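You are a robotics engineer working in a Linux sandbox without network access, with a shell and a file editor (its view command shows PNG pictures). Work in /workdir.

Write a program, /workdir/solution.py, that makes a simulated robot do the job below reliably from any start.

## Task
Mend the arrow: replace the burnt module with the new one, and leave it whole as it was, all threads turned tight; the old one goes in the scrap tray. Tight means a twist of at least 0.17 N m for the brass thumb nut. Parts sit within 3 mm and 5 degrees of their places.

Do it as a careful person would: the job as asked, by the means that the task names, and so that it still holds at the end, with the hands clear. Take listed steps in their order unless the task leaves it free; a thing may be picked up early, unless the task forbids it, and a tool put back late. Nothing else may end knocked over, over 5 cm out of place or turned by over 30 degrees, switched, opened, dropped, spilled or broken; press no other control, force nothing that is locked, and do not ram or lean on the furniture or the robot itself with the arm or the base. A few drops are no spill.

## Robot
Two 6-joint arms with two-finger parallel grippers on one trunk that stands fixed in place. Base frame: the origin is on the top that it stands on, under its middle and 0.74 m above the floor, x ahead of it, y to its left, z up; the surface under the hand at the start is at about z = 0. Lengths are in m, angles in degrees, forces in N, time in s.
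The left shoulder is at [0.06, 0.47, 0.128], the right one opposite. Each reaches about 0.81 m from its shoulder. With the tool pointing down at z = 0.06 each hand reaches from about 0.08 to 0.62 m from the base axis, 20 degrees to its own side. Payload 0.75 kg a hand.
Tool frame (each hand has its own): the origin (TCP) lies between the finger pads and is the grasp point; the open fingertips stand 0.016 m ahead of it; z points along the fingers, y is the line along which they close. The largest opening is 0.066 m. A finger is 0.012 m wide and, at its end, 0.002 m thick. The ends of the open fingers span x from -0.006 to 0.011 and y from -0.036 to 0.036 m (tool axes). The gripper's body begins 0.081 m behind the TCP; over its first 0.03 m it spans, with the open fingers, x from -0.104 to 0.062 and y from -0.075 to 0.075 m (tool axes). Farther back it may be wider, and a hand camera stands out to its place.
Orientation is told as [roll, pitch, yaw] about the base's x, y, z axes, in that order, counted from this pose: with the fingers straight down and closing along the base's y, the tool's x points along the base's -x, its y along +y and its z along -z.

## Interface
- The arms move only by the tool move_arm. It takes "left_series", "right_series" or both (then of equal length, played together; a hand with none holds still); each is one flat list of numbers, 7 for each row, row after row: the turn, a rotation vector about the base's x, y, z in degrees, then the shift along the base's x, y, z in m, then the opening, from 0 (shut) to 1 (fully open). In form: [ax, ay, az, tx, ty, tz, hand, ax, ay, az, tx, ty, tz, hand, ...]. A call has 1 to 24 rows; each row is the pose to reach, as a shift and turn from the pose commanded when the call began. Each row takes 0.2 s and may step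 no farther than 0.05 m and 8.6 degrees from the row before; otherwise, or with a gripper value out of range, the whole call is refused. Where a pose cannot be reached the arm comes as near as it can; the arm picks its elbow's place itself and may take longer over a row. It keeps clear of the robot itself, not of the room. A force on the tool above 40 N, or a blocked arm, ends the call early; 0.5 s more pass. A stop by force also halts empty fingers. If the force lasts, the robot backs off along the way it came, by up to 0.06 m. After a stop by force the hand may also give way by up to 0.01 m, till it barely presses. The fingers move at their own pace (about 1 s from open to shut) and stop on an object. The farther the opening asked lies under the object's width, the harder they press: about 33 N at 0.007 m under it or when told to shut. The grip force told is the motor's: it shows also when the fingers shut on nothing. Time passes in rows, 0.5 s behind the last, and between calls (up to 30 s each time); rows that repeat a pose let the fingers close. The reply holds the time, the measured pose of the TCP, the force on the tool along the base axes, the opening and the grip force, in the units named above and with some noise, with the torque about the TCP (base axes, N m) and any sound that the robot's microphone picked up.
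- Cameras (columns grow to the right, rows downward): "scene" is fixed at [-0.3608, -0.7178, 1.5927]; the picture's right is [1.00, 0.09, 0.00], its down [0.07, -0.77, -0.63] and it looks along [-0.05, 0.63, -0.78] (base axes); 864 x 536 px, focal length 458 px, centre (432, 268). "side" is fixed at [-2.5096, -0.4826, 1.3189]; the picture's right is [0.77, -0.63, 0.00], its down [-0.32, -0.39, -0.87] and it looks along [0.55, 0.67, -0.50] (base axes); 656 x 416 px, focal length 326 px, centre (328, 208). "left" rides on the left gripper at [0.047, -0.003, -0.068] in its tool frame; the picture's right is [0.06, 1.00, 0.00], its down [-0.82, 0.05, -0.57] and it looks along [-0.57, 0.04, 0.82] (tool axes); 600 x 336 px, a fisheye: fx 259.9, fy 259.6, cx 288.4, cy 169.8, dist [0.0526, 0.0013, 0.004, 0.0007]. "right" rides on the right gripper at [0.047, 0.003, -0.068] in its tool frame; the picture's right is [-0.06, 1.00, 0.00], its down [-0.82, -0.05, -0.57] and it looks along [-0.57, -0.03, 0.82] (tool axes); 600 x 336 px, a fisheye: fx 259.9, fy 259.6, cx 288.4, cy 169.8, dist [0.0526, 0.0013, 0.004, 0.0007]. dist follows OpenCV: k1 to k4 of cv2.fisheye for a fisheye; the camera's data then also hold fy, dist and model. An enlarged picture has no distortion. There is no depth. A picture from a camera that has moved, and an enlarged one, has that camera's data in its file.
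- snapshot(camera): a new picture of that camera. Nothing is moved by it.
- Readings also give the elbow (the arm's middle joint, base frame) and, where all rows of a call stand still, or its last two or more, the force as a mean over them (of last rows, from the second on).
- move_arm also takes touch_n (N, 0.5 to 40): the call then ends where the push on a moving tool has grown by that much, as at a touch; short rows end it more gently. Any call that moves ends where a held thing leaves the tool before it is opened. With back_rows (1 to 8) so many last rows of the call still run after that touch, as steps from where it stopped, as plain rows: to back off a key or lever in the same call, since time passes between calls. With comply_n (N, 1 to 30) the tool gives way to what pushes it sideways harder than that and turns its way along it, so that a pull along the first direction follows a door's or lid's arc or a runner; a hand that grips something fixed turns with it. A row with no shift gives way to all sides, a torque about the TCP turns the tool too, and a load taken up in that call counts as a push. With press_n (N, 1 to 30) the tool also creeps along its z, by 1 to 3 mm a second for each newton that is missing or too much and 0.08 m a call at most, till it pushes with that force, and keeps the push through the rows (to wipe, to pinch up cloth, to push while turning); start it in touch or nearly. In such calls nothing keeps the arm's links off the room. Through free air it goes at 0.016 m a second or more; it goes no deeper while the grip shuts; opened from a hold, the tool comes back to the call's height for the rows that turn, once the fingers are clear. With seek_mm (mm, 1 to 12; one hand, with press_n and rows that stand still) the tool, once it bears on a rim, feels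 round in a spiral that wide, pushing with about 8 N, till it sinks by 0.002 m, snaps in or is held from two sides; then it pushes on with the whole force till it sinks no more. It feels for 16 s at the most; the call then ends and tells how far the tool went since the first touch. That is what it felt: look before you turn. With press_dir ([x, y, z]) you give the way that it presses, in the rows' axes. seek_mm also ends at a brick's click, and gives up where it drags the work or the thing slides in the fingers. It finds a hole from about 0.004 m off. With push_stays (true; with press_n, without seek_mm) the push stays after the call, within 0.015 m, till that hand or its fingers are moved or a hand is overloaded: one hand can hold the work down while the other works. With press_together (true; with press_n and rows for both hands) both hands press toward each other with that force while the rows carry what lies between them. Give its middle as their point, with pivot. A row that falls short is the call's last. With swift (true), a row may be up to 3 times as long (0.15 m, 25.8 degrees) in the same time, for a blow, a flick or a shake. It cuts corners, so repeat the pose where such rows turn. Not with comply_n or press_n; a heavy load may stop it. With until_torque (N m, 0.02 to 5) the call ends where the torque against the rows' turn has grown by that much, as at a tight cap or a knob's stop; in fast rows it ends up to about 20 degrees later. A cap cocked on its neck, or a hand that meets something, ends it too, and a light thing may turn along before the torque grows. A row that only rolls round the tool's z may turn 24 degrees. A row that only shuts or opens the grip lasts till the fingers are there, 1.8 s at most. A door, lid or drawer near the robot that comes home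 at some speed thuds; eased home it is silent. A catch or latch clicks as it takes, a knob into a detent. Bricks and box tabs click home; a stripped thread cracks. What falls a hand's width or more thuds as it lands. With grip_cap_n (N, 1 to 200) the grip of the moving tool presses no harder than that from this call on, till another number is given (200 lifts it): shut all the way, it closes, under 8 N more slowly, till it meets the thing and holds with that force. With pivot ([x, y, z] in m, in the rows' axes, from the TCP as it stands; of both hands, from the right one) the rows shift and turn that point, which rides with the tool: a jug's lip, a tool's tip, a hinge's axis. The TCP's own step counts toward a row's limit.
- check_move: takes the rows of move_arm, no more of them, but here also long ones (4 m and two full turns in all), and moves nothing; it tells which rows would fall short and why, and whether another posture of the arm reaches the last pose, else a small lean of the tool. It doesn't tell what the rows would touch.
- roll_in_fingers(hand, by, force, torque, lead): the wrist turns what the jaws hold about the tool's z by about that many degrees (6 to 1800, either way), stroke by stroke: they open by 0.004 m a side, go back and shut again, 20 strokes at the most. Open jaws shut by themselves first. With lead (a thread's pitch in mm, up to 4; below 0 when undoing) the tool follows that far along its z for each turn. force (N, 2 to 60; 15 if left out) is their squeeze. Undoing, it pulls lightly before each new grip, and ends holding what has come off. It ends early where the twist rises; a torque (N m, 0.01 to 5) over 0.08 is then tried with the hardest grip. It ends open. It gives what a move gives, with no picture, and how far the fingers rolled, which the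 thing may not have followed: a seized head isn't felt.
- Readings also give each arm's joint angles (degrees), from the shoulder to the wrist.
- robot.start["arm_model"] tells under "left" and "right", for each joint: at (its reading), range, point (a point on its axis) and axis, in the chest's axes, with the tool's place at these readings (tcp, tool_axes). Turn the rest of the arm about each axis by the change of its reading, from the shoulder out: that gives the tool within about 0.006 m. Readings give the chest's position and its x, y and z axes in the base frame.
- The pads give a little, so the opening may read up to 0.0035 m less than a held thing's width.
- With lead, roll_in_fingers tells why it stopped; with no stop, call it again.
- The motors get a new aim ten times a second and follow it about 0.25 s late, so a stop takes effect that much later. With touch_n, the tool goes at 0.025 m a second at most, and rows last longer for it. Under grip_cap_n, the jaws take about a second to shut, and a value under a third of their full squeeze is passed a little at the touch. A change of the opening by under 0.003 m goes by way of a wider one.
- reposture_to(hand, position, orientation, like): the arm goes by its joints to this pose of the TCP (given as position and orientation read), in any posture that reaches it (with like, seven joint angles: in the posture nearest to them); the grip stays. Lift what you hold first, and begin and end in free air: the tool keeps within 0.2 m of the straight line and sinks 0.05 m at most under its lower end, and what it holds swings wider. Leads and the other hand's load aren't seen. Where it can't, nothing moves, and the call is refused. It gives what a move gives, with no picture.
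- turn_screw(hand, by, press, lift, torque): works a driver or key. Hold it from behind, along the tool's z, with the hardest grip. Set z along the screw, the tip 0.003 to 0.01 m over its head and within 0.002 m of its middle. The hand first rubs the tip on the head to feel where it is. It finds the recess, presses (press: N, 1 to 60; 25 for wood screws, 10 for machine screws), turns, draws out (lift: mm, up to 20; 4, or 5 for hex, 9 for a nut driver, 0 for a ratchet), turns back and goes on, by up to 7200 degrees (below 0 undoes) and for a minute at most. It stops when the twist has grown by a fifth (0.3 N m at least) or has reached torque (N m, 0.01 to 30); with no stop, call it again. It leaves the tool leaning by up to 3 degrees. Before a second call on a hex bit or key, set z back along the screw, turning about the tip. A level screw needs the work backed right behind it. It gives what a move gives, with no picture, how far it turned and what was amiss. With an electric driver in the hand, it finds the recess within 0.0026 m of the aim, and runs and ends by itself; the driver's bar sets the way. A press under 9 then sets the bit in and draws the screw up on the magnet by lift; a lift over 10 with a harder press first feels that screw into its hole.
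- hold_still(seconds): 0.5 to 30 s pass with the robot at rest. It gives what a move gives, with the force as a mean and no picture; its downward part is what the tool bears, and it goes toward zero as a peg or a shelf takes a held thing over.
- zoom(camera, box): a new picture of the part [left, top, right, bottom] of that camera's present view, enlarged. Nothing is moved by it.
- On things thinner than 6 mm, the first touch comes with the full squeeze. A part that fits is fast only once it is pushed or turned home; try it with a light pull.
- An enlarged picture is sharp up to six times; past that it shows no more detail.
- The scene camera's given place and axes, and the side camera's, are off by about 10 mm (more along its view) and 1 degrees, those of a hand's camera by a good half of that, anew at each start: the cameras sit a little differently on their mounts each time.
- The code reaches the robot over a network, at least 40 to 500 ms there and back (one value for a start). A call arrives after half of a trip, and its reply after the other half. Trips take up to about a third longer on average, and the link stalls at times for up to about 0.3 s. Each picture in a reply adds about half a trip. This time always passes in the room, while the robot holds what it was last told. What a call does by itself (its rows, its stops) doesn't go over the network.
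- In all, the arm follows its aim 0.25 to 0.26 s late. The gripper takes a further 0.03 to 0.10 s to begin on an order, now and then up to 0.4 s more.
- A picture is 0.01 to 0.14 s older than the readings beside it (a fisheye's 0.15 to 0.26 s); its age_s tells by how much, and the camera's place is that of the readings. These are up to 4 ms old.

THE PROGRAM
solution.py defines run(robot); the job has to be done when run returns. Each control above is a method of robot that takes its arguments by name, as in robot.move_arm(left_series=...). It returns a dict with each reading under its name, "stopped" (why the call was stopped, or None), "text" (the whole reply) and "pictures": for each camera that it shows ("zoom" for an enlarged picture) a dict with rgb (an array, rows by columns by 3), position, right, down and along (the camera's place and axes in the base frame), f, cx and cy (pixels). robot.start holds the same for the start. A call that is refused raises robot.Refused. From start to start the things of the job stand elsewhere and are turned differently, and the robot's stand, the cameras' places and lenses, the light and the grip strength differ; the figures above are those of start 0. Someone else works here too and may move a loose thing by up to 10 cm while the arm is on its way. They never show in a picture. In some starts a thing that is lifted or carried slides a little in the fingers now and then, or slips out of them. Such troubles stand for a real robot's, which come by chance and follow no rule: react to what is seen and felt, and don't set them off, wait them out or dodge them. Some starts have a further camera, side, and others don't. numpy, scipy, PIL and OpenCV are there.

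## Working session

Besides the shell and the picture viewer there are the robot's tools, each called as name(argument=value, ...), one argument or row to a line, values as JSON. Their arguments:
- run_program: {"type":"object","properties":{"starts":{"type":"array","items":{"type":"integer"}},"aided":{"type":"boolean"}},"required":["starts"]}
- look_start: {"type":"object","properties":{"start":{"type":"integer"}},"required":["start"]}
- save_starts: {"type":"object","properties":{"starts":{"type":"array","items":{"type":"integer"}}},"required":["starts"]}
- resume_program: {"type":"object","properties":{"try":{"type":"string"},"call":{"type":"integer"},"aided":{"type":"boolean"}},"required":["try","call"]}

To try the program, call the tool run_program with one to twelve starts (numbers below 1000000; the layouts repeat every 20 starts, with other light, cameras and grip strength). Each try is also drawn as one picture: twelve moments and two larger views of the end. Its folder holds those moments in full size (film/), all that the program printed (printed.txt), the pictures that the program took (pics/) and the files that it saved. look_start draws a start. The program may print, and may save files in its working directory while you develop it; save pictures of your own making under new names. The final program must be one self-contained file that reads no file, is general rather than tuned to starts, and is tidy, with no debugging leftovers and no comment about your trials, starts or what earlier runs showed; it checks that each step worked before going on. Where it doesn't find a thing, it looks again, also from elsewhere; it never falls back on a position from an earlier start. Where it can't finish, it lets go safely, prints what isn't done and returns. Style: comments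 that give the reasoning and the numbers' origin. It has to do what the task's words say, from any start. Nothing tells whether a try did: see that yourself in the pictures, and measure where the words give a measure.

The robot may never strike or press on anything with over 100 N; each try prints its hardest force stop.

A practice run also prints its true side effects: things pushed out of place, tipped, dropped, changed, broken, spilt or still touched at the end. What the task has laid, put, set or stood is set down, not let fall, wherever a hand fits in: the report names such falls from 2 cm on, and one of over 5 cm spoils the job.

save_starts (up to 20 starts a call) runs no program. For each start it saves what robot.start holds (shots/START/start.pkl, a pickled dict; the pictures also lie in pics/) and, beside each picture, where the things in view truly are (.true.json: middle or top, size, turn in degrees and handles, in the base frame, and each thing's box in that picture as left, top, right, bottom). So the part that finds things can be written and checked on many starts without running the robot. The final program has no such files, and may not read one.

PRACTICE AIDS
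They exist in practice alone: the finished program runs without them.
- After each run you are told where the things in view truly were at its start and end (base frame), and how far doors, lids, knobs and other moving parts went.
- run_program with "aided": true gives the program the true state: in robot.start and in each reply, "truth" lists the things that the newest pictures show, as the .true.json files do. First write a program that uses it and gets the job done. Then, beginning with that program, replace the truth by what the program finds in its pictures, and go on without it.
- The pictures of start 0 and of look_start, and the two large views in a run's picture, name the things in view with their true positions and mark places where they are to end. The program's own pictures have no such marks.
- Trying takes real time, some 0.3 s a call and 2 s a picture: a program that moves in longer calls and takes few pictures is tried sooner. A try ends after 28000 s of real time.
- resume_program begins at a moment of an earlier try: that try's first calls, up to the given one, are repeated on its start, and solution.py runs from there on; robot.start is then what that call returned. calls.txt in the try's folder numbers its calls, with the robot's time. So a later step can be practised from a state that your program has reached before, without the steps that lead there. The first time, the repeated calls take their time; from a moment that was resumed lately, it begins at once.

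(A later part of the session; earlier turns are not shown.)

```bash
cd /workdir/dev; wc -l *.py; cat mk.sh; cat a_base.py; cat d_arm.py
```

```text
    98 a_base.py
   294 b_vision.py
   278 c_things.py
   266 d_arm.py
    91 dbg.py
   103 devwrap.py
    50 dry.py
    89 e_exp.py
   377 e_job.py
   497 f_steps.py
    21 k0.py
    13 lib.py
    20 logger.py
     8 off.py
   277 old_b.py
    90 old_c.py
   185 old_d.py
   402 old_f.py
    12 refit.py
     8 showfit.py
     8 t1.py
     8 t10.py
    14 t11.py
    13 t12.py
    23 t13.py
    16 t14.py
    21 t15.py
    12 t16.py
    22 t17.py
    12 t18.py
     8 t19.py
    17 t2.py
    17 t20.py
     6 t21.py
     9 t22.py
    24 t23.py
    25 t24.py
    35 t25.py
    12 t26.py
     8 t27.py
    15 t3.py
    15 t30.py
    10 t31.py
    10 t32.py
    28 t4.py
    14 t40.py
    12 t41.py
    33 t5.py
     8 t50.py
    12 t51.py
    10 t52.py
    16 t6.py
    44 t7.py
    14 t8.py
    11 t9.py
    51 v0.py
    67 v1.py
    23 x1.py
    26 x10.py
    23 x11.py
    28 x12.py
    16 x2.py
    27 x3.py
    41 x4.py
    16 x5.py
    23 x6.py
    19 x7.py
    26 x8.py
    28 x9.py
  4155 total
#!/bin/bash
# mk.sh "cfg" [extra.py]   |   mk.sh final
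cd /workdir/dev
if [ "$1" = final ]; then cat a_base.py b_vision.py c_things.py d_arm.py e_job.py f_steps.py > ../solution.py
else (cat a_base.py b_vision.py c_things.py d_arm.py e_job.py f_steps.py $2; sed "s/^#CFG/$1/" devwrap.py) > ../solution.py; fi
python3 -m py_compile ../solution.py && wc -l ../solution.py
from contextlib import suppress
from functools import lru_cache
from itertools import product

import cv2
import numpy as np
from scipy.ndimage import map_coordinates
from scipy.optimize import least_squares
from scipy.spatial.transform import Rotation

MM = 0.001
DEG = np.pi / 180


class Trouble(Exception):
    """A step has not worked; the text says what was seen or felt."""


class Moved(Trouble):
    """A thing is no longer where it was seen."""


# ---------------------------------------------------------------- poses (4 x 4 matrices)

def frame(turn=np.eye(3), place=(0, 0, 0)):
    pose = np.eye(4)
    pose[:3, :3], pose[:3, 3] = turn, place
    return pose


def shift(x=0.0, y=0.0, z=0.0):
    return frame(place=(x, y, z))


def spin(x=0.0, y=0.0, z=0.0):
    return frame(Rotation.from_rotvec([x, y, z]).as_matrix())


def flat(x, y, yaw, z=0.0):
    return shift(x, y, z) @ spin(z=yaw)


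def nudge(six):
    return shift(*six[:3]) @ spin(*six[3:])


def inverse(pose):
    return frame(pose[:3, :3].T, -pose[:3, :3].T @ pose[:3, 3])


def apply(pose, points):
    return np.asarray(points, float) @ pose[:3, :3].T + pose[:3, 3]


def gap(to, origin):
    """Shift and rotation vector that lead from one pose to another, in their common axes."""
    turn = Rotation.from_matrix(to[:3, :3] @ origin[:3, :3].T).as_rotvec()
    return np.r_[to[:3, 3] - origin[:3, 3], turn]


def amounts(*six):
    """Three lengths in mm and three angles in degrees, as m and radians."""
    return np.array(six) * np.repeat([MM, DEG], 3)


def apart(a, b):
    """One measure for the distance between two poses: a turn counts as its arc 0.1 m out."""
    return norm(gap(a, b) * np.repeat([1, 0.1], 3))


def yaw_of(pose):
    return np.arctan2(pose[1, 0], pose[0, 0])


def wrap(angle):
    return (angle + np.pi) % (2 * np.pi) - np.pi


def norm(vector):
    return float(np.linalg.norm(vector))


def orthonormal(columns):
    u, _, v = np.linalg.svd(np.array(columns, float).T)
    return u @ v


DOWN = spin(y=np.pi)        # the tool with its fingers straight down, closing along y


def leaning(point, heading, lean, yaw):
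    """The tool's pose at a point: fingers down, turned by yaw, then leant towards a heading."""
    return shift(*point) @ spin(z=heading) @ spin(y=lean) @ spin(z=yaw - heading) @ DOWN


def read_pose(reply, side):
    turn = Rotation.from_euler('xyz', reply[side + '_orientation'], degrees=True).as_matrix()
    return frame(turn @ DOWN[:3, :3], reply[side + '_position'])


# ---------------------------------------------------------------- the arms

JOINTS = [0, 1, 3, 4, 5, 6]     # the third of the seven listed joints is a dummy
# Measured in slow sweeps: a joint only starts to move once its command leads by this much ...
DEAD_BAND = np.array([0.25, 0.6, 0.25, 0.06, 0.03, 0.2]) * DEG
# ... and beyond that its motor pushes with so many N m for each radian of lead.
STIFFNESS = np.array([100, 190, 240, 100, 100, 11.0])
# The links as arm_model gives them; the upper arm is cranked at the elbow.
UPPER_ARM, FOREARM, HAND, CRANK = 0.3058, 0.3, 0.1997, 11.2 * DEG
FULL_OPENING = 66 * MM
SPREAD = 20 * MM                # open fingers stand this much wider than what they take
TIPS = shift(z=16 * MM)         # the fingertips in the tool's frame
ROLL = np.eye(6)[5]             # the joint that rolls the tool


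class Arm:
    """One arm, moved in true poses. The joints' zero errors (`offset`) and the camera's place on
    the hand (`mount`) are measured at the start. `lead` is how far each joint's command is ahead
    of the joint; moves take up the friction's dead band by it, so that small steps come out true.
    `load` is the thing in its fingers, and `held` that thing's pose in the tool's frame."""

    def __init__(self, robot, side, sounds):
        self.robot, self.side, self.sounds = robot, side, sounds
        model = robot.start['arm_model'][side]
        chest = frame(orthonormal(robot.start['chest axes']), robot.start['chest position'])
        self.at = np.array(model['at'])[JOINTS] * DEG
        self.range = np.array(model['range'])[JOINTS] * DEG
        self.points = apply(chest, np.array(model['point'])[JOINTS])
        self.axes = np.array([chest[:3, :3] @ model['axis'][j] / norm(model['axis'][j]) for j in JOINTS])
        self.home = chest @ frame(orthonormal(model['tool_axes']), model['tcp'])
        self.shoulder = self.points[1]
        self.offset, self.lead, self.grip = np.zeros(6), np.zeros(6), 1.0
        self.other = self.load = self.held = self.width = self.white = None
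        self.calibrated = self.pressing = self.adrift = False
        self.q = self.at
        self.read(robot.start)
        self.command = self.joints_for(frame(DOWN[:3, :3], self.pose[:3, 3]), self.q)
        self.mount = inverse(self.pose) @ View(robot.start['pictures'][side]).pose

    def kinematics(self, q):
        """The tool's pose at these joint angles, and its Jacobian."""
        pose, axes, points = np.eye(4), [], []
        for axis, point, turn in zip(self.axes, self.points,
                                     Rotation.from_rotvec(self.axes * (q - self.at)[:, None]).as_matrix()):
            axes.append(pose[:3, :3] @ axis)
            points.append(apply(pose, point))
            pose = pose @ frame(turn, point - turn @ point)
        pose = pose @ self.home
        return pose, np.hstack([np.cross(axes, pose[:3, 3] - np.array(points)), axes]).T

    def joints_for(self, pose, q):
        for _ in range(40):
            now, jacobian = self.kinematics(q)
            miss = gap(pose, now)
            if abs(miss).max() < 1e-6:
                return q
            step = np.linalg.solve(jacobian.T @ jacobian + 1e-6 * np.eye(6), jacobian.T @ miss)
            q = q + step / max(1.0, abs(step).max() / 0.35)
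        return None

    def posture(self, pose):
        """The joint readings that put the tool at a true pose, elbow up, or None if there are none.
        A nearly straight elbow (under 20 degrees) moves the tool too coarsely to count."""
        x, y, z = apply(pose, [0, 0, -HAND]) - self.shoulder
        bend = (x * x + y * y + z * z - UPPER_ARM ** 2 - FOREARM ** 2) / (2 * UPPER_ARM * FOREARM)
        if abs(bend) >= 1:
            return None
        pan, bend = np.arctan2(y, x), np.arccos(bend)
        lift = np.arctan2(np.hypot(x, y), z) - np.arctan2(FOREARM * np.sin(bend), UPPER_ARM + FOREARM * np.cos(bend))
        hand = (inverse(spin(z=pan) @ spin(y=lift + bend)) @ pose)[:3, :3]
        twist = wrap(2 * np.arctan2(hand[1, 2], hand[0, 2])) / 2
        hand = spin(z=-twist)[:3, :3] @ hand
        pitch, roll, way = np.arctan2(hand[0, 2], hand[2, 2]), np.arctan2(hand[1, 0], hand[1, 1]), self.axes[0, 2]
        q = self.joints_for(pose, np.array([way * pan, lift - CRANK, bend + CRANK, way * twist, pitch, way * roll]))
        if q is None:
            return None
        q = wrap(q - self.offset)
        fits = (q > self.range[:, 0] + 4 * DEG).all() and (q < self.range[:, 1] - 4 * DEG).all()
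        return q if fits and q[2] > 20 * DEG else None

    def pose_at(self, q):
        return self.kinematics(q + self.offset)[0]

    @property
    def pose(self):
        return self.pose_at(self.q)

    def read(self, reply):
        angles = np.array(reply[self.side + '_joint angles'])[JOINTS] * DEG
        finer = self.joints_for(read_pose(reply, self.side), angles)     # the pose has more digits
        self.q = finer if finer is not None and abs(finer - angles).max() < 0.5 * DEG else angles
        self.opening = reply[self.side + '_opening']
        self.force, self.torque = (np.array(reply[self.side + name]) for name in ('_wrist_force', '_wrist_torque'))
        if self.load:
            self.load.pose = self.pose @ self.held

    def call(self, control, **arguments):
        try:
            reply = getattr(self.robot, control)(**arguments)
        except self.robot.Refused as refusal:
            raise Trouble(f'{control} was refused: {refusal}') from refusal
        if reply.get('heard'):
            self.sounds.append(str(reply['heard']))
        if self.side + '_opening' in reply:
            self.read(reply)
            self.other.read(reply)
        return reply

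    def look(self, box=None):
        if box is None:
            view = View(self.call('snapshot', camera=self.side)['pictures'][self.side], self.white)
        else:
            view = View(self.call('zoom', camera=self.side, box=box)['pictures']['zoom'], self.white)
        view.arm, view.q, view.pose = self, self.q, self.pose @ self.mount
        view.doubt = amounts(2, 2, 1.5, 0.4, 0.4, 0.4) if self.calibrated else amounts(12, 12, 12, 3.5, 3.5, 3.5)
        mask_fingers(view, self.mount, self.opening)
        return view

    def send(self, targets, **options):
        """Play joint targets as rows; tells if the twist asked for ended them. Rows count from the
        commanded pose, so that is kept track of; it lies off the readings by the joints' lead and
        by a sag that changes slowly."""
        sag = self.command - self.q - self.lead
        ends, targets = [self.q + self.lead] + list(targets), []
        for a, b in zip(ends, ends[1:]):        # a row may go 0.05 m and 8.6 degrees, a pure roll 24
            d = gap(self.kinematics(b + sag)[0], self.kinematics(a + sag)[0])
            turn = max(norm(d[3:]), abs(b - a).max()) / (7.5 * DEG if abs(b - a)[:5].max() > 1e-9 else 21 * DEG)
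            count = int(max(norm(d[:3]) / 0.045, turn)) + 1
            targets += [a + (b - a) * k / count for k in range(1, count + 1)]
        for first in range(0, len(targets), 24):
            origin, rows = self.kinematics(self.command)[0], []
            for q in targets[first:first + 24]:
                d = gap(self.kinematics(q + sag)[0], origin)
                rows += [float(v) for v in (*(d[3:] / DEG), *d[:3], self.grip)]
            series = {self.side + '_series': rows}
            if self.other.pressing:             # a hand without rows would stop pressing
                series[self.other.side + '_series'] = [0, 0, 0, 0, 0, 0, self.other.grip] * (len(rows) // 7)
            stopped = self.call('move_arm', **series, **options)['stopped'] or ''
            if stopped:
                q, self.adrift, self.other.adrift = self.q, True, True
            self.command, self.lead = q + sag, q - self.q
            if self.load and (self.opening < self.width - 5 * MM or 'held thing' in stopped):
                thing, self.load = self.load, None
                raise Trouble(f'the {thing.name} slipped out of the fingers')
            if 'torque' in stopped:
                return True
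            if stopped:
                raise Trouble(stopped)
        return False

    def anchor(self):
        """A stop leaves the command unknown by a degree or two, and a roll would then wobble.
        Sending the arm to the pose that it reads makes it known again."""
        if self.adrift:
            q, pose = self.q, self.kinematics(self.q)[0]
            turn = Rotation.from_matrix(pose[:3, :3] @ DOWN[:3, :3].T).as_euler('xyz', degrees=True)
            with suppress(Trouble):
                self.call('reposture_to', hand=self.side, position=pose[:3, 3].tolist(), orientation=turn.tolist(),
                          like=np.insert(q / DEG, 2, 0).tolist())
                self.command, self.lead, self.adrift = q, np.zeros(6), False

    def ease(self):
        """Take the command back to within the dead band, so that the arm pushes on nothing."""
        self.pressing = False
        if (abs(self.lead) > 1.01 * DEAD_BAND).any():
            self.send([self.q + self.lead * 0.5] + [self.q + np.clip(self.lead, -DEAD_BAND, DEAD_BAND)] * 2)
            self.lead = np.clip(self.lead, -DEAD_BAND, DEAD_BAND)

    def led(self, path):
        """Targets for a path of joint readings: each joint's command leads by its dead band in
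        the direction in which it is going."""
        lead, targets = np.clip(self.lead, -DEAD_BAND, DEAD_BAND), []
        for last, q in zip([self.q] + path, path):
            lead = np.clip(lead + 20 * (q - last), -DEAD_BAND, DEAD_BAND)
            targets.append(q + lead)
        return targets

    def follow(self, path, wait=2):
        """Go through joint readings in free air."""
        start, targets = self.q, self.led(path)
        self.send(targets + targets[-1:] * wait)
        if apart(self.pose, self.pose_at(path[-1])) > 30 * MM:
            self.adrift = True
            raise Trouble(f'the {self.side} hand fell short of its goal')
        # A joint that has been dragged along lags by its dead band; the rest is the arm's sag.
        lead = targets[-1] - path[-1]
        dragged = (abs(self.q - start) > 0.12 * DEG) & (abs(lead) > 0.99 * DEAD_BAND) & ((self.q - start) * lead > 0)
        self.lead = np.where(dragged, lead, np.clip(self.lead, -DEAD_BAND, DEAD_BAND))

    def line(self, start, goal, step):
        """Joint readings that take the tool's origin along a straight line. The wrist's joints turn
        evenly on the way, so they stay within their ranges and off the stretched wrist."""
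        end = self.posture(goal)
        if end is None:
            raise Trouble(f'the {self.side} hand does not reach {goal[:3, 3].round(3).tolist()}')
        a, b = self.pose_at(start)[:3, 3], goal[:3, 3]
        count = int(max(norm(b - a) / step, abs(end - start).max() / (7 * DEG))) + 1
        path = []
        for k in range(1, count + 1):
            q = start + (end - start) * k / count
            for _ in range(4):
                pose, jacobian = self.kinematics(q + self.offset)
                q[:3] += np.linalg.solve(jacobian[:3, :3], a + (b - a) * k / count - pose[:3, 3])
            path.append(q)
        return path

    def move(self, goal, step=6 * MM):
        self.follow(self.line(self.q, goal, step))

    def rise(self, height, step=6 * MM):
        self.move(shift(z=height) @ self.pose, step)

    def settle(self, goal, within=0.7 * MM, height=1.5 * MM, point=TIPS):
        """Correct small misses until the readings put a point of the tool at its goal. The big joints
        stick and slip by 1 to 2 mm, so the last of a sideways miss is taken out by leaning the wrist."""
        for _ in range(10):
            miss = gap(goal @ point, self.pose @ point)
            upright = norm(miss[3:5]) < 1.2 * DEG
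            if upright and norm(miss[:2]) < within and abs(miss[2]) < height and abs(miss[5]) < 0.7 * DEG:
                return
            if not upright or norm(miss[:2]) > 3.5 * MM:
                self.move(goal, 3 * MM)
                continue
            pose, jacobian = self.kinematics(self.q + self.offset)
            jacobian[:3] += np.cross(jacobian[3:].T, pose[:3, :3] @ point[:3, 3]).T
            change = np.linalg.solve(jacobian, np.eye(6)[2] * miss[2] * 0.8 * (abs(miss[2]) > height))
            left = miss - jacobian @ change
            change[3:] += np.linalg.solve(jacobian[[0, 1, 5], 3:], left[[0, 1, 5]] * 0.85)
            self.follow([self.q + change], wait=1)

    def set_down(self, depth):
        """Lower the tool until it bears on something that is expected `depth` below it. The arm is
        soft, about 1 N for each mm, so a command a few mm too deep makes a gentle contact."""
        start, reached = self.pose, self.q
        for beyond in (4, 7, 10, 13, 16):
            goal = shift(z=-depth - beyond * MM) @ start
            path = self.line(reached, goal, 2 * MM)
            targets = self.led(path)
            self.send(targets + targets[-1:] * 2)
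            reached = path[-1]
            if self.pose[2, 3] - goal[2, 3] > 3 * MM:
                break

    def press(self, force):
        """Push downward with about that many newtons (upward, if below zero) from where the tool is."""
        torques = self.kinematics(self.q + self.offset)[1][2] * -force
        push = torques / STIFFNESS + DEAD_BAND * np.clip(torques / 0.3, -1, 1)
        self.send(list(np.linspace(self.q + self.lead, self.q + push, 4)[1:]) + [self.q + push])

    def roll(self, angle, step=20 * DEG, **options):
        """Turn the last joint alone by that angle, whatever the others are pushing with."""
        start, count = self.q + self.lead, int(abs(angle) / step) + 1
        return self.send([start + ROLL * angle * min(k / count, 1) for k in range(1, count + 2)], **options)

    def set_grip(self, opening, force=200):
        """Open or shut the fingers where they are; that takes about a second."""
        self.grip = min(1.0, opening / FULL_OPENING)
        if opening:
            self.load = None
        self.send([self.q + self.lead] * 6, grip_cap_n=force)

    def let_go(self):
        self.ease()
        self.set_grip(self.width + SPREAD)
```

```bash
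cd /workdir/dev; cat e_job.py
```

```text
# ---------------------------------------------------------------- room to move

# The gripper as boxes, measured in the side camera's pictures: from and to along the tool's x,
# a finger's thickness or half the body's width, from and to behind the fingertips.
FINGER_BOXES = [(-3, 9, 6, 0, 12), (-10, 12, 12, 12, 25), (-17, 17, 18, 25, 45), (-26, 26, 25, 45, 85)]
BODY_BOXES = [(-20, 20, 75, 85, 112), (-32, 28, 35, 85, 140), (-40, 40, 40, 140, 230),      # rail, motor, wrist
              (25, 64, 12, 78, 102), (-116, -30, 24, 103, 145)]                             # two cameras
MAST = np.array([(0.05, 0.052), (0.06, 0.042), (0.10, 0.042), (0.11, 0.024)])       # its radius by height
SWEEP = grid([0.27], np.arange(0.36, -0.3, -0.13), [0.0])      # a picture from 0.2 m covers a strip 0.14 m wide
CRUISE = 0.06       # the tool's height on its way: fingers and load pass over all loose things, yet stay low


def gripper_boxes(pose, opening):
    boxes = [(x0, x1, way * (opening / MM + thick) / 2, thick, near, far) for x0, x1, thick, near, far in FINGER_BOXES for way in (1, -1)]
    boxes += [(x0, x1, 0, 2 * half, near, far) for x0, x1, half, near, far in BODY_BOXES]
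    return [(pose @ TIPS @ shift((x0 + x1) / 2, y, -far), np.array([x1 - x0, width, far - near]))
            for x0, x1, y, width, near, far in np.array(boxes) * MM]


def box_points(pose, size):
    """Points all over a box's surface, at most 12 mm apart."""
    points = grid(*[np.linspace(-1, 1, int(length / (12 * MM)) + 2) for length in size])
    return apply(pose, (points[abs(points).max(1) > 0.999] + [0, 0, 1]) * size / 2)


@lru_cache
def gripper_points(opening_mm):
    return np.vstack([box_points(*box) for box in gripper_boxes(np.eye(4), opening_mm * MM)])


def distance(points, boxes):
    """How far each point is from the nearest of the boxes; below zero inside one."""
    least = np.full(len(points), np.inf)
    for pose, size in boxes:
        beyond = abs(apply(inverse(pose @ shift(z=size[2] / 2)), points)) - size / 2
        least = np.minimum(least, np.linalg.norm(np.maximum(beyond, 0), axis=1) + np.minimum(beyond.max(1), 0))
    return least


class Bench:
    """What is known of the bench, and the ways of looking at it and of moving over it."""

    def __init__(self, robot):
        self.robot, self.sounds = robot, []
        self.left, self.right = self.arms = Arm(robot, 'left', self.sounds), Arm(robot, 'right', self.sounds)
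        self.left.other, self.right.other = self.right, self.left
        self.nut, self.hood, self.burnt = Nut(Board.NUT), Hood(Board.HOOD), BurntModule(Board.SOCKET)
        self.board, self.tray, self.new = Board(self.hood), Tray(), NewModule()
        self.parts = [self.nut, self.hood, self.burnt, self.new]
        self.bare = np.zeros(MAP.shape[:2], bool)       # where the bare bench has been seen
        # The leaflet leans back by 1 in 2 behind all the job's things; its foot is at least this far out.
        self.back = 0.36

    def boxes(self, but=None, hand=None):
        """All that is known to stand on the bench, but for one thing, and with a hand if one is named."""
        things = [thing for thing in [self.board, self.tray] + self.parts if thing.pose is not None and thing is not but]
        return [box for thing in things for box in thing.boxes()] + (gripper_boxes(hand.pose, hand.opening) if hand else [])

    def room(self, pose, opening, boxes, load=None, gain=1):
        """The least distance of a hand at that pose, and of its load (a box in the tool's frame), from bench,
        mast, leaflet and boxes. At the fingertips, which have to come near, a distance counts `gain` times."""
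        points = gripper_points(round(opening / MM))
        if load:
            points = np.vstack([points, box_points(*load)])
        world = apply(pose, points)
        x, y, z = world.T
        free = np.min([z, np.hypot(x, y) - np.interp(z, *MAST.T), 0.9 * (self.back + z / 2 - x), distance(world, boxes)], axis=0)
        return (free * (1 + (gain - 1) * ramp(points[:, 2], -0.03, 0.008))).min()

    def comfort(self, arm, pose, opening, boxes):
        """How well an arm can take a pose, as a length: its room, up to 22 mm, cut down near the end of
        its reach, near the stretched wrist and near the ends of the wrist's turns. Below zero it cannot."""
        q = arm.posture(pose)
        if q is None:
            return -1.0
        spare = min(q[2] - 22 * DEG, 2 * (abs(q[4]) - 8 * DEG), 110 * DEG - abs(q[3]), 2 * (170 * DEG - abs(q[5])))
        return min(22 * MM, spare / DEG * MM, self.room(pose, opening, boxes, gain=6))

    # ------------------------------------------------------------ moving

    def routes(self, arm, goal):
        """Ways to a goal as lists of stops, the low and direct ones first."""
        def raised(pose, height):
            return shift(z=max(0.0, height - pose[2, 3])) @ pose

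        start = arm.pose
        for height in (CRUISE, 0.075, 0.09, 0.12, 0.16):
            yield [raised(start, height), raised(goal, height), goal]
        spots = grid([0.2, 0.26, 0.32], np.arange(-0.32, 0.33, 0.08), [0.09, 0.16])
        detour = np.linalg.norm(spots - start[:3, 3], axis=1) + np.linalg.norm(spots - goal[:3, 3], axis=1)
        for spot in spots[np.argsort(detour)]:      # the hand turns at a spot on the way
            yield [raised(start, spot[2] - 0.02), frame(start[:3, :3], spot), frame(goal[:3, :3], spot),
                   raised(goal, spot[2] - 0.02), goal]
            yield [raised(start, spot[2] - 0.02), frame(goal[:3, :3], spot), raised(goal, spot[2] - 0.02), goal]

    def travel(self, arm, goal, opening=None):
        """Take a hand to a pose by a way that keeps it clear of everything."""
        boxes, load = self.boxes(arm.load, arm.other), arm.load and (arm.held, arm.load.size)
        widest = max(arm.opening, opening or 0)
        ends = [(pose, self.room(pose, widest, boxes, load) - 3 * MM) for pose in (arm.pose, goal)]
        wanted = (12 if arm.calibrated else 30) * MM      # free moves stray by up to 8 mm
        best, best_path = -8 * MM, None
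        for stops in self.routes(arm, goal):
            path, spare = [arm.q], 0.0
            try:
                for last, stop in zip([arm.pose] + stops, stops):
                    if apart(last, stop) > 1e-6:        # a pause at each stop, or the lag would cut the corner
                        leg = arm.line(path[-1], stop, 0.03 if apart(last, stop) > 0.06 else 0.012)
                        path += leg + leg[-1:] * 2
            except Trouble:
                continue
            for pose in (arm.pose_at(q) for a, b in zip(path, path[1:]) if a is not b for q in ((a + b) / 2, b)):
                needed = min(wanted, *(room + 0.3 * apart(pose, end) for end, room in ends))
                spare = min(spare, self.room(pose, widest, boxes, load) - needed)
                if spare <= best:
                    break
            if spare > best:
                best, best_path = spare, path
            if best == 0:
                break
        if best_path is None:
            raise Trouble(f'the {arm.side} hand has no clear way to {goal[:3, 3].round(3).tolist()}')
        if opening is not None:
            arm.grip = min(1.0, opening / FULL_OPENING)
        arm.follow(best_path[1:] or best_path, wait=1)

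    def withdraw(self, arm):
        """Take a hand out of the way, to a place ahead of its shoulder."""
        rest = shift(0.26, 0.95 * arm.shoulder[1], 0.22) @ DOWN
        if apart(arm.pose, rest) > 0.04:
            self.travel(arm, rest, FULL_OPENING)

    def viewpoint(self, arm, point, height, yaws=None, leans=(0, 20, 35, 45)):
        """Put a hand's camera over a point, leaning no more than its reach demands. Tells if it could."""
        heading = np.arctan2(*(arm.shoulder - point)[1::-1])
        if yaws is None:
            yaws = yaw_of(arm.pose @ DOWN) + np.array([0, 30, -30, 60, -60, 90, -90, 135, -135, 180]) * DEG
        self.withdraw(arm.other)
        for lean, yaw in product(leans, yaws):
            pose = leaning(point, heading, lean * DEG, yaw) @ shift(z=-height)
            if self.comfort(arm, pose, FULL_OPENING, self.boxes(arm.load, arm.other)) > 15 * MM:
                self.travel(arm, pose, None if arm.load else FULL_OPENING)
                return True
        return False

    def look_from_above(self, point, height, arms, yaws=None):
        """A picture of a point from whichever of the arms is nearer, or None if none gets there."""
        for arm in sorted(arms, key=lambda arm: norm(point - arm.shoulder) - 0.12 * (arm is self.left)):
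            if self.viewpoint(arm, point, height, yaws):
                view = arm.look()
                if arm.calibrated and not arm.load:
                    maps, seen = from_above(view, 0.0)
                    pale = (maps[LIGHT] > 0.45) & (maps[BLUE] < 0.15) & (maps[YELLOW] < 0.12) & (maps[RED] < 0.1)
                    seen &= np.linalg.norm(MAP - view.pose[:2, 3], axis=2) < view.pose[2, 3]
                    self.bare = np.where(seen, pale, self.bare)
                return view
        return None

    def recover(self):
        """After a mishap: stop pushing, let go of what is still fast on the sign, and rise clear."""
        for arm in self.arms:
            arm.ease()
            if arm.load and arm.load.seat is not None:
                arm.let_go()
            if arm.pose[2, 3] < 0.075:
                arm.rise(30 * MM, 4 * MM)
            arm.anchor()
        for part in self.parts:
            if part.seat is None and part.pose is not None and all(arm.load is not part for arm in self.arms):
                part.pose = self.laid_flat(part, part.pose)

    def persist(self, action, tries):
        """Call an action, with the number of the attempt, until it gets through without trouble."""
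        for attempt in range(tries):
            try:
                if attempt:
                    self.recover()
                return action(attempt)
            except Trouble as trouble:
                if attempt == tries - 1:
                    raise
                print(f'Trying again: {trouble}.')

    # ------------------------------------------------------------ seeing

    def record(self, thing, pose):
        thing.pose = pose
        if thing is self.board:
            for part in self.parts:
                if part.seat is not None:
                    part.pose = pose @ part.seat
        if thing in (self.board, self.tray, self.new):
            self.back = max(self.back, box_points(pose, thing.size)[:, 0].max() + 10 * MM)

    def laid_flat(self, thing, pose):
        """The nearest pose in which a thing lies flat on what is under it."""
        middle, floor = apply(pose, [0, 0, thing.size[2] / 2]), 0.0
        for under, height in ((self.board, Board.size[2]), (self.tray, Tray.FLOOR), (self.hood, Hood.size[2])):
            if thing in self.parts and under is not thing and under.pose is not None:
                if (abs(apply(inverse(under.pose), middle)[:2]) < under.size[:2] / 2).all():
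                    floor = max(floor, under.pose[2, 3] + height)
        up = abs(pose[2, :3]).argmax()
        axis = np.cross(pose[:3, up] * np.sign(pose[2, up]), [0, 0, 1])
        level = spin(*axis * np.arcsin(norm(axis)) / (norm(axis) + 1e-9)) @ frame(pose[:3, :3])
        return shift(*middle[:2], floor + thing.size[up] / 2) @ level @ shift(z=-thing.size[2] / 2)

    def in_tray(self, pose):
        x, y, z = apply(inverse(self.tray.pose) @ pose, [0, 0, Module.size[2] / 2])
        return abs(x) < Tray.size[0] / 2 - 10 * MM and abs(y) < Tray.size[1] / 2 - 10 * MM and z < 30 * MM

    def fit(self, view, thing, guess, pivot, freedom):
        if thing is self.burnt:
            thing.in_tray = self.in_tray(guess)
        hiders = [(part.pose, part.size) for part in self.parts if part is not thing and part.pose is not None]
        hiders = [box for box in hiders if distance(guess[None, :3, 3], [box])[0] > -3 * MM]    # not what encloses it
        hiders += gripper_boxes(view.arm.other.pose, view.arm.other.opening)
        fit = locate([(view, thing.model)], guess, pivot, freedom, hiders)
        # A thing that is where it was expected needs less proof than one that is found anew.
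        fit.likely, fit.sure = fit.share > 0.6 and fit.count > 20, fit.share > 0.7 and fit.count > thing.least
        return fit

    def measure(self, view, thing, guess, astray):
        """Fit a thing within some mm of a guess: lying flat or, failing that, propped up on something."""
        pivot, turn = shift(*apply(guess, [0, 0, thing.size[2] / 2])), astray * MM / max(thing.size) * 2 / DEG
        fit = self.fit(view, thing, self.laid_flat(thing, guess), pivot, amounts(astray, astray, 0.5, 0.2, 0.2, turn))
        if thing in self.parts and 0.3 < fit.share < 0.8:
            askew = self.fit(view, thing, guess, pivot, amounts(astray, astray, 5, 14, 14, turn))
            if askew.share > max(0.8, fit.share + 0.15) and askew.count > fit.count:
                return askew
        return fit

    def see(self, view, thing):
        """Measure a thing anew where it was; one on its seat goes by the board. Tells if it is there."""
        thing = thing if thing.seat is None else self.board
        fit = self.measure(view, thing, thing.pose, 3)
        if fit.share < 0.75:
            wider = self.measure(view, thing, thing.pose, 10)
            fit = wider if wider.sure and wider.share > fit.share + 0.1 else fit
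        if fit.likely:
            self.record(thing, fit.pose)
        return fit.likely

    def see_load(self, view):
        """Measure how a hand holds its load, which can slide and swivel between the pads."""
        arm, doubt, view.doubt = view.arm, view.doubt, np.zeros(6)
        pads = arm.pose @ shift(z=8 * MM)
        fit = self.fit(view, arm.load, arm.load.pose, pads, amounts(1.5, 0.7, 1.5, 0.7, 2, 0.7))
        if fit.share < 0.85:
            slid = self.fit(view, arm.load, arm.load.pose, pads, amounts(6, 1, 6, 2, 12, 2))
            fit = slid if slid.share > fit.share + 0.05 and slid.count >= fit.count else fit
        view.doubt = doubt
        if fit.likely:
            arm.load.pose, arm.held = fit.pose, inverse(arm.pose) @ fit.pose
        return fit.likely

    def candidates(self, view, thing):
        """Fits of a thing wherever the picture has its colours, the best first."""
        where = (MAP[..., 0] < self.back + 0.13) & (np.linalg.norm(MAP - view.pose[:2, 3], axis=2) < 1.3 * view.pose[2, 3])
        fits = []
        for rest in thing.rests:
            if not any(fit.sure and fit.share > 0.85 for fit in fits):
                fits += [self.measure(view, thing, guess, 5) for guess in thing.guesses(view, where, rest)]
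        return sorted((fit for fit in fits if fit.share > 0.4), key=lambda fit: -fit.share ** 2 * fit.count)

    def find(self, thing, arms=None):
        """Look for a thing where it was last seen, then round about there, then all over the bench.
        What looks like it from afar is looked at from near by. Returns the picture that shows it."""
        places, tried = [(point, 0.2, way * 90) for way in (1, -1) for point in SWEEP], []
        near = 0.16 if thing is self.board else 0.11
        if thing.pose is not None:
            at = thing.middle * [1, 1, 0]
            around = [(at + 0.08 * np.array([np.cos(t), np.sin(t), 0]), 0.15, None) for t in np.arange(4) * np.pi / 2]
            places = [(at, near, None), (at, 0.2, 90), (at, 0.2, -90)] + around + places
        while places:
            point, height, yaw = places.pop(0)
            yaws = None if yaw is None else (yaw + np.array([0, 30, -30, 180, 90, -90])) * DEG
            view = self.look_from_above(point, height, arms or self.arms, yaws)
            if view is None:
                continue
            if thing.pose is not None and height == near and self.see(view, thing) and thing.faced(view):
                return view
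            if thing.seat is not None:
                self.find(self.board, arms)
                places = [(thing.middle * [1, 1, 0], near, yaw) for yaw in (None, 0, 180)] * (not tried)
                tried.append(point)
                continue
            leads = []
            for fit in self.candidates(view, thing):
                middle = apply(fit.pose, [0, 0, thing.size[2] / 2]) * [1, 1, 0]
                if fit.sure and (thing is self.board or height == near and norm(middle - point) < 0.05):
                    self.record(thing, fit.pose)
                    if thing.faced(view):
                        return view
                # Each likely spot gets two close looks, from different sides because of glare.
                earlier = sum(norm(middle - spot) < 0.03 for spot in tried)
                if earlier < 3 and all(norm(middle - lead[0]) > 0.03 for lead in leads):
                    tried.append(middle)
                    leads.append((middle, near, yaw_of(view.arm.pose @ DOWN) / DEG + 120 if earlier or height == near else None))
            places = leads + places
        raise Trouble(f'the {thing.name} is nowhere to be seen')

    # ------------------------------------------------------------ calibration

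    def calibrate(self, sightings):
        """Fit the joints' zero errors, and the board's place, to sightings of the board lying level."""
        board = self.laid_flat(self.board, self.board.pose)

        def misses(x):
            level, offsets, rows = board @ flat(*x[12:]), dict(zip(self.arms, (x[:6], x[6:12]))), []
            for view, seen, sigma in sightings:
                camera = view.arm.kinematics(view.q + offsets[view.arm])[0] @ view.arm.mount
                rows.append(gap(inverse(level) @ camera @ seen, np.eye(4)) / sigma)
            # The wrist's joints are read some degrees wrong, the big joints less.
            return np.r_[np.concatenate(rows), x[:12] / np.tile([3, 3.6, 3.6, 9, 9, 9], 2) / DEG, x[12:] / [0.1, 0.1, 1]]

        x = least_squares(misses, np.r_[self.left.offset, self.right.offset, 0, 0, 0], loss='soft_l1', x_scale=0.01).x
        self.left.offset, self.right.offset = x[:6], x[6:12]
        self.record(self.board, board @ flat(*x[12:]))

    def mount_camera(self, arm):
        """Measure where a camera sits on its hand, from the fingers in its pictures."""
        pictures, told = [(View(self.robot.start['pictures'][arm.side]), self.robot.start[arm.side + '_opening'])], arm.mount
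        for point in sorted(SWEEP, key=lambda point: abs(point[1] - 0.4 * arm.shoulder[1]))[:3]:
            if self.viewpoint(arm, point, 0.2):
                pictures = [(arm.look(), arm.opening), (arm.look([135, 30, 465, 336]), arm.opening)] + pictures[-1:]
                arm.mount, fit = find_mount(pictures, told)
                if fit.share > 0.6:
                    return
        raise Trouble(f'the {arm.side} camera does not show its fingers clearly')

    def calibrate_arm(self, arm, sightings):
        """Sight the board from several postures: (place along it, height, lean, turn against it)."""
        self.mount_camera(arm)
        whites = []
        for x, height, lean, turn in ((0.02, 0.16, 10, 90), (0.075, 0.11, 0, -90), (-0.02, 0.11, 25, 45), (0.06, 0.1, 30, 135),
                                      (0.05, 0.13, 15, 0), (0.0, 0.15, 20, -45), (0.06, 0.12, 10, 90), (0.03, 0.14, 25, -135)):
            if self.board.pose is None:
                self.find(self.board, [arm])
            yaws = yaw_of(self.board.pose) + (turn + np.array([0, 180, 30, -30])) * DEG
            if not self.viewpoint(arm, apply(self.board.pose, [x, 0, 0]), height, yaws, (lean, 35, 45)):
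                continue
            view = arm.look()
            view.doubt = amounts(4, 4, 4, 1, 1, 1) if whites else view.doubt
            fit = self.measure(view, self.board, self.board.pose, 2)
            if not fit.sure:
                fit = next(iter(self.candidates(view, self.board)), fit)
                if fit.sure and norm(gap(fit.pose, self.board.pose)[:2]) > (0.015 if whites else 0.045):
                    raise Moved('the sign was moved')
            if fit.sure:
                sigma = np.hypot(np.sqrt(np.diag(fit.covariance)), amounts(0.5, 0.5, 0.5, 0.15, 0.15, 0.15))
                sightings.append((view, inverse(view.pose) @ fit.pose, sigma))
                whites.append(view.white)
                self.calibrate(sightings)
            if len(whites) == 4:
                arm.white, arm.calibrated = np.median(whites, axis=0), True
                return
        raise Trouble(f'the {arm.side} camera does not show the sign clearly')

    def survey(self):
        def measure_arms(_):
            sightings, self.board.pose = [], None
            self.withdraw(self.right)
            for arm in self.arms:
                self.calibrate_arm(arm, sightings)

        def find_things(_):
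            views = [self.look_from_above(point, 0.2, self.arms, np.array([90, -90, 60, -60]) * DEG) for point in SWEEP[::-1]]
            for thing in (self.tray, self.new):
                fits = [fit for view in views if view for fit in self.candidates(view, thing)[:1]]
                if fits:
                    thing.pose = max(fits, key=lambda fit: fit.share * fit.count).pose
                self.find(thing)

        self.persist(measure_arms, 4)
        self.persist(find_things, 3)
```

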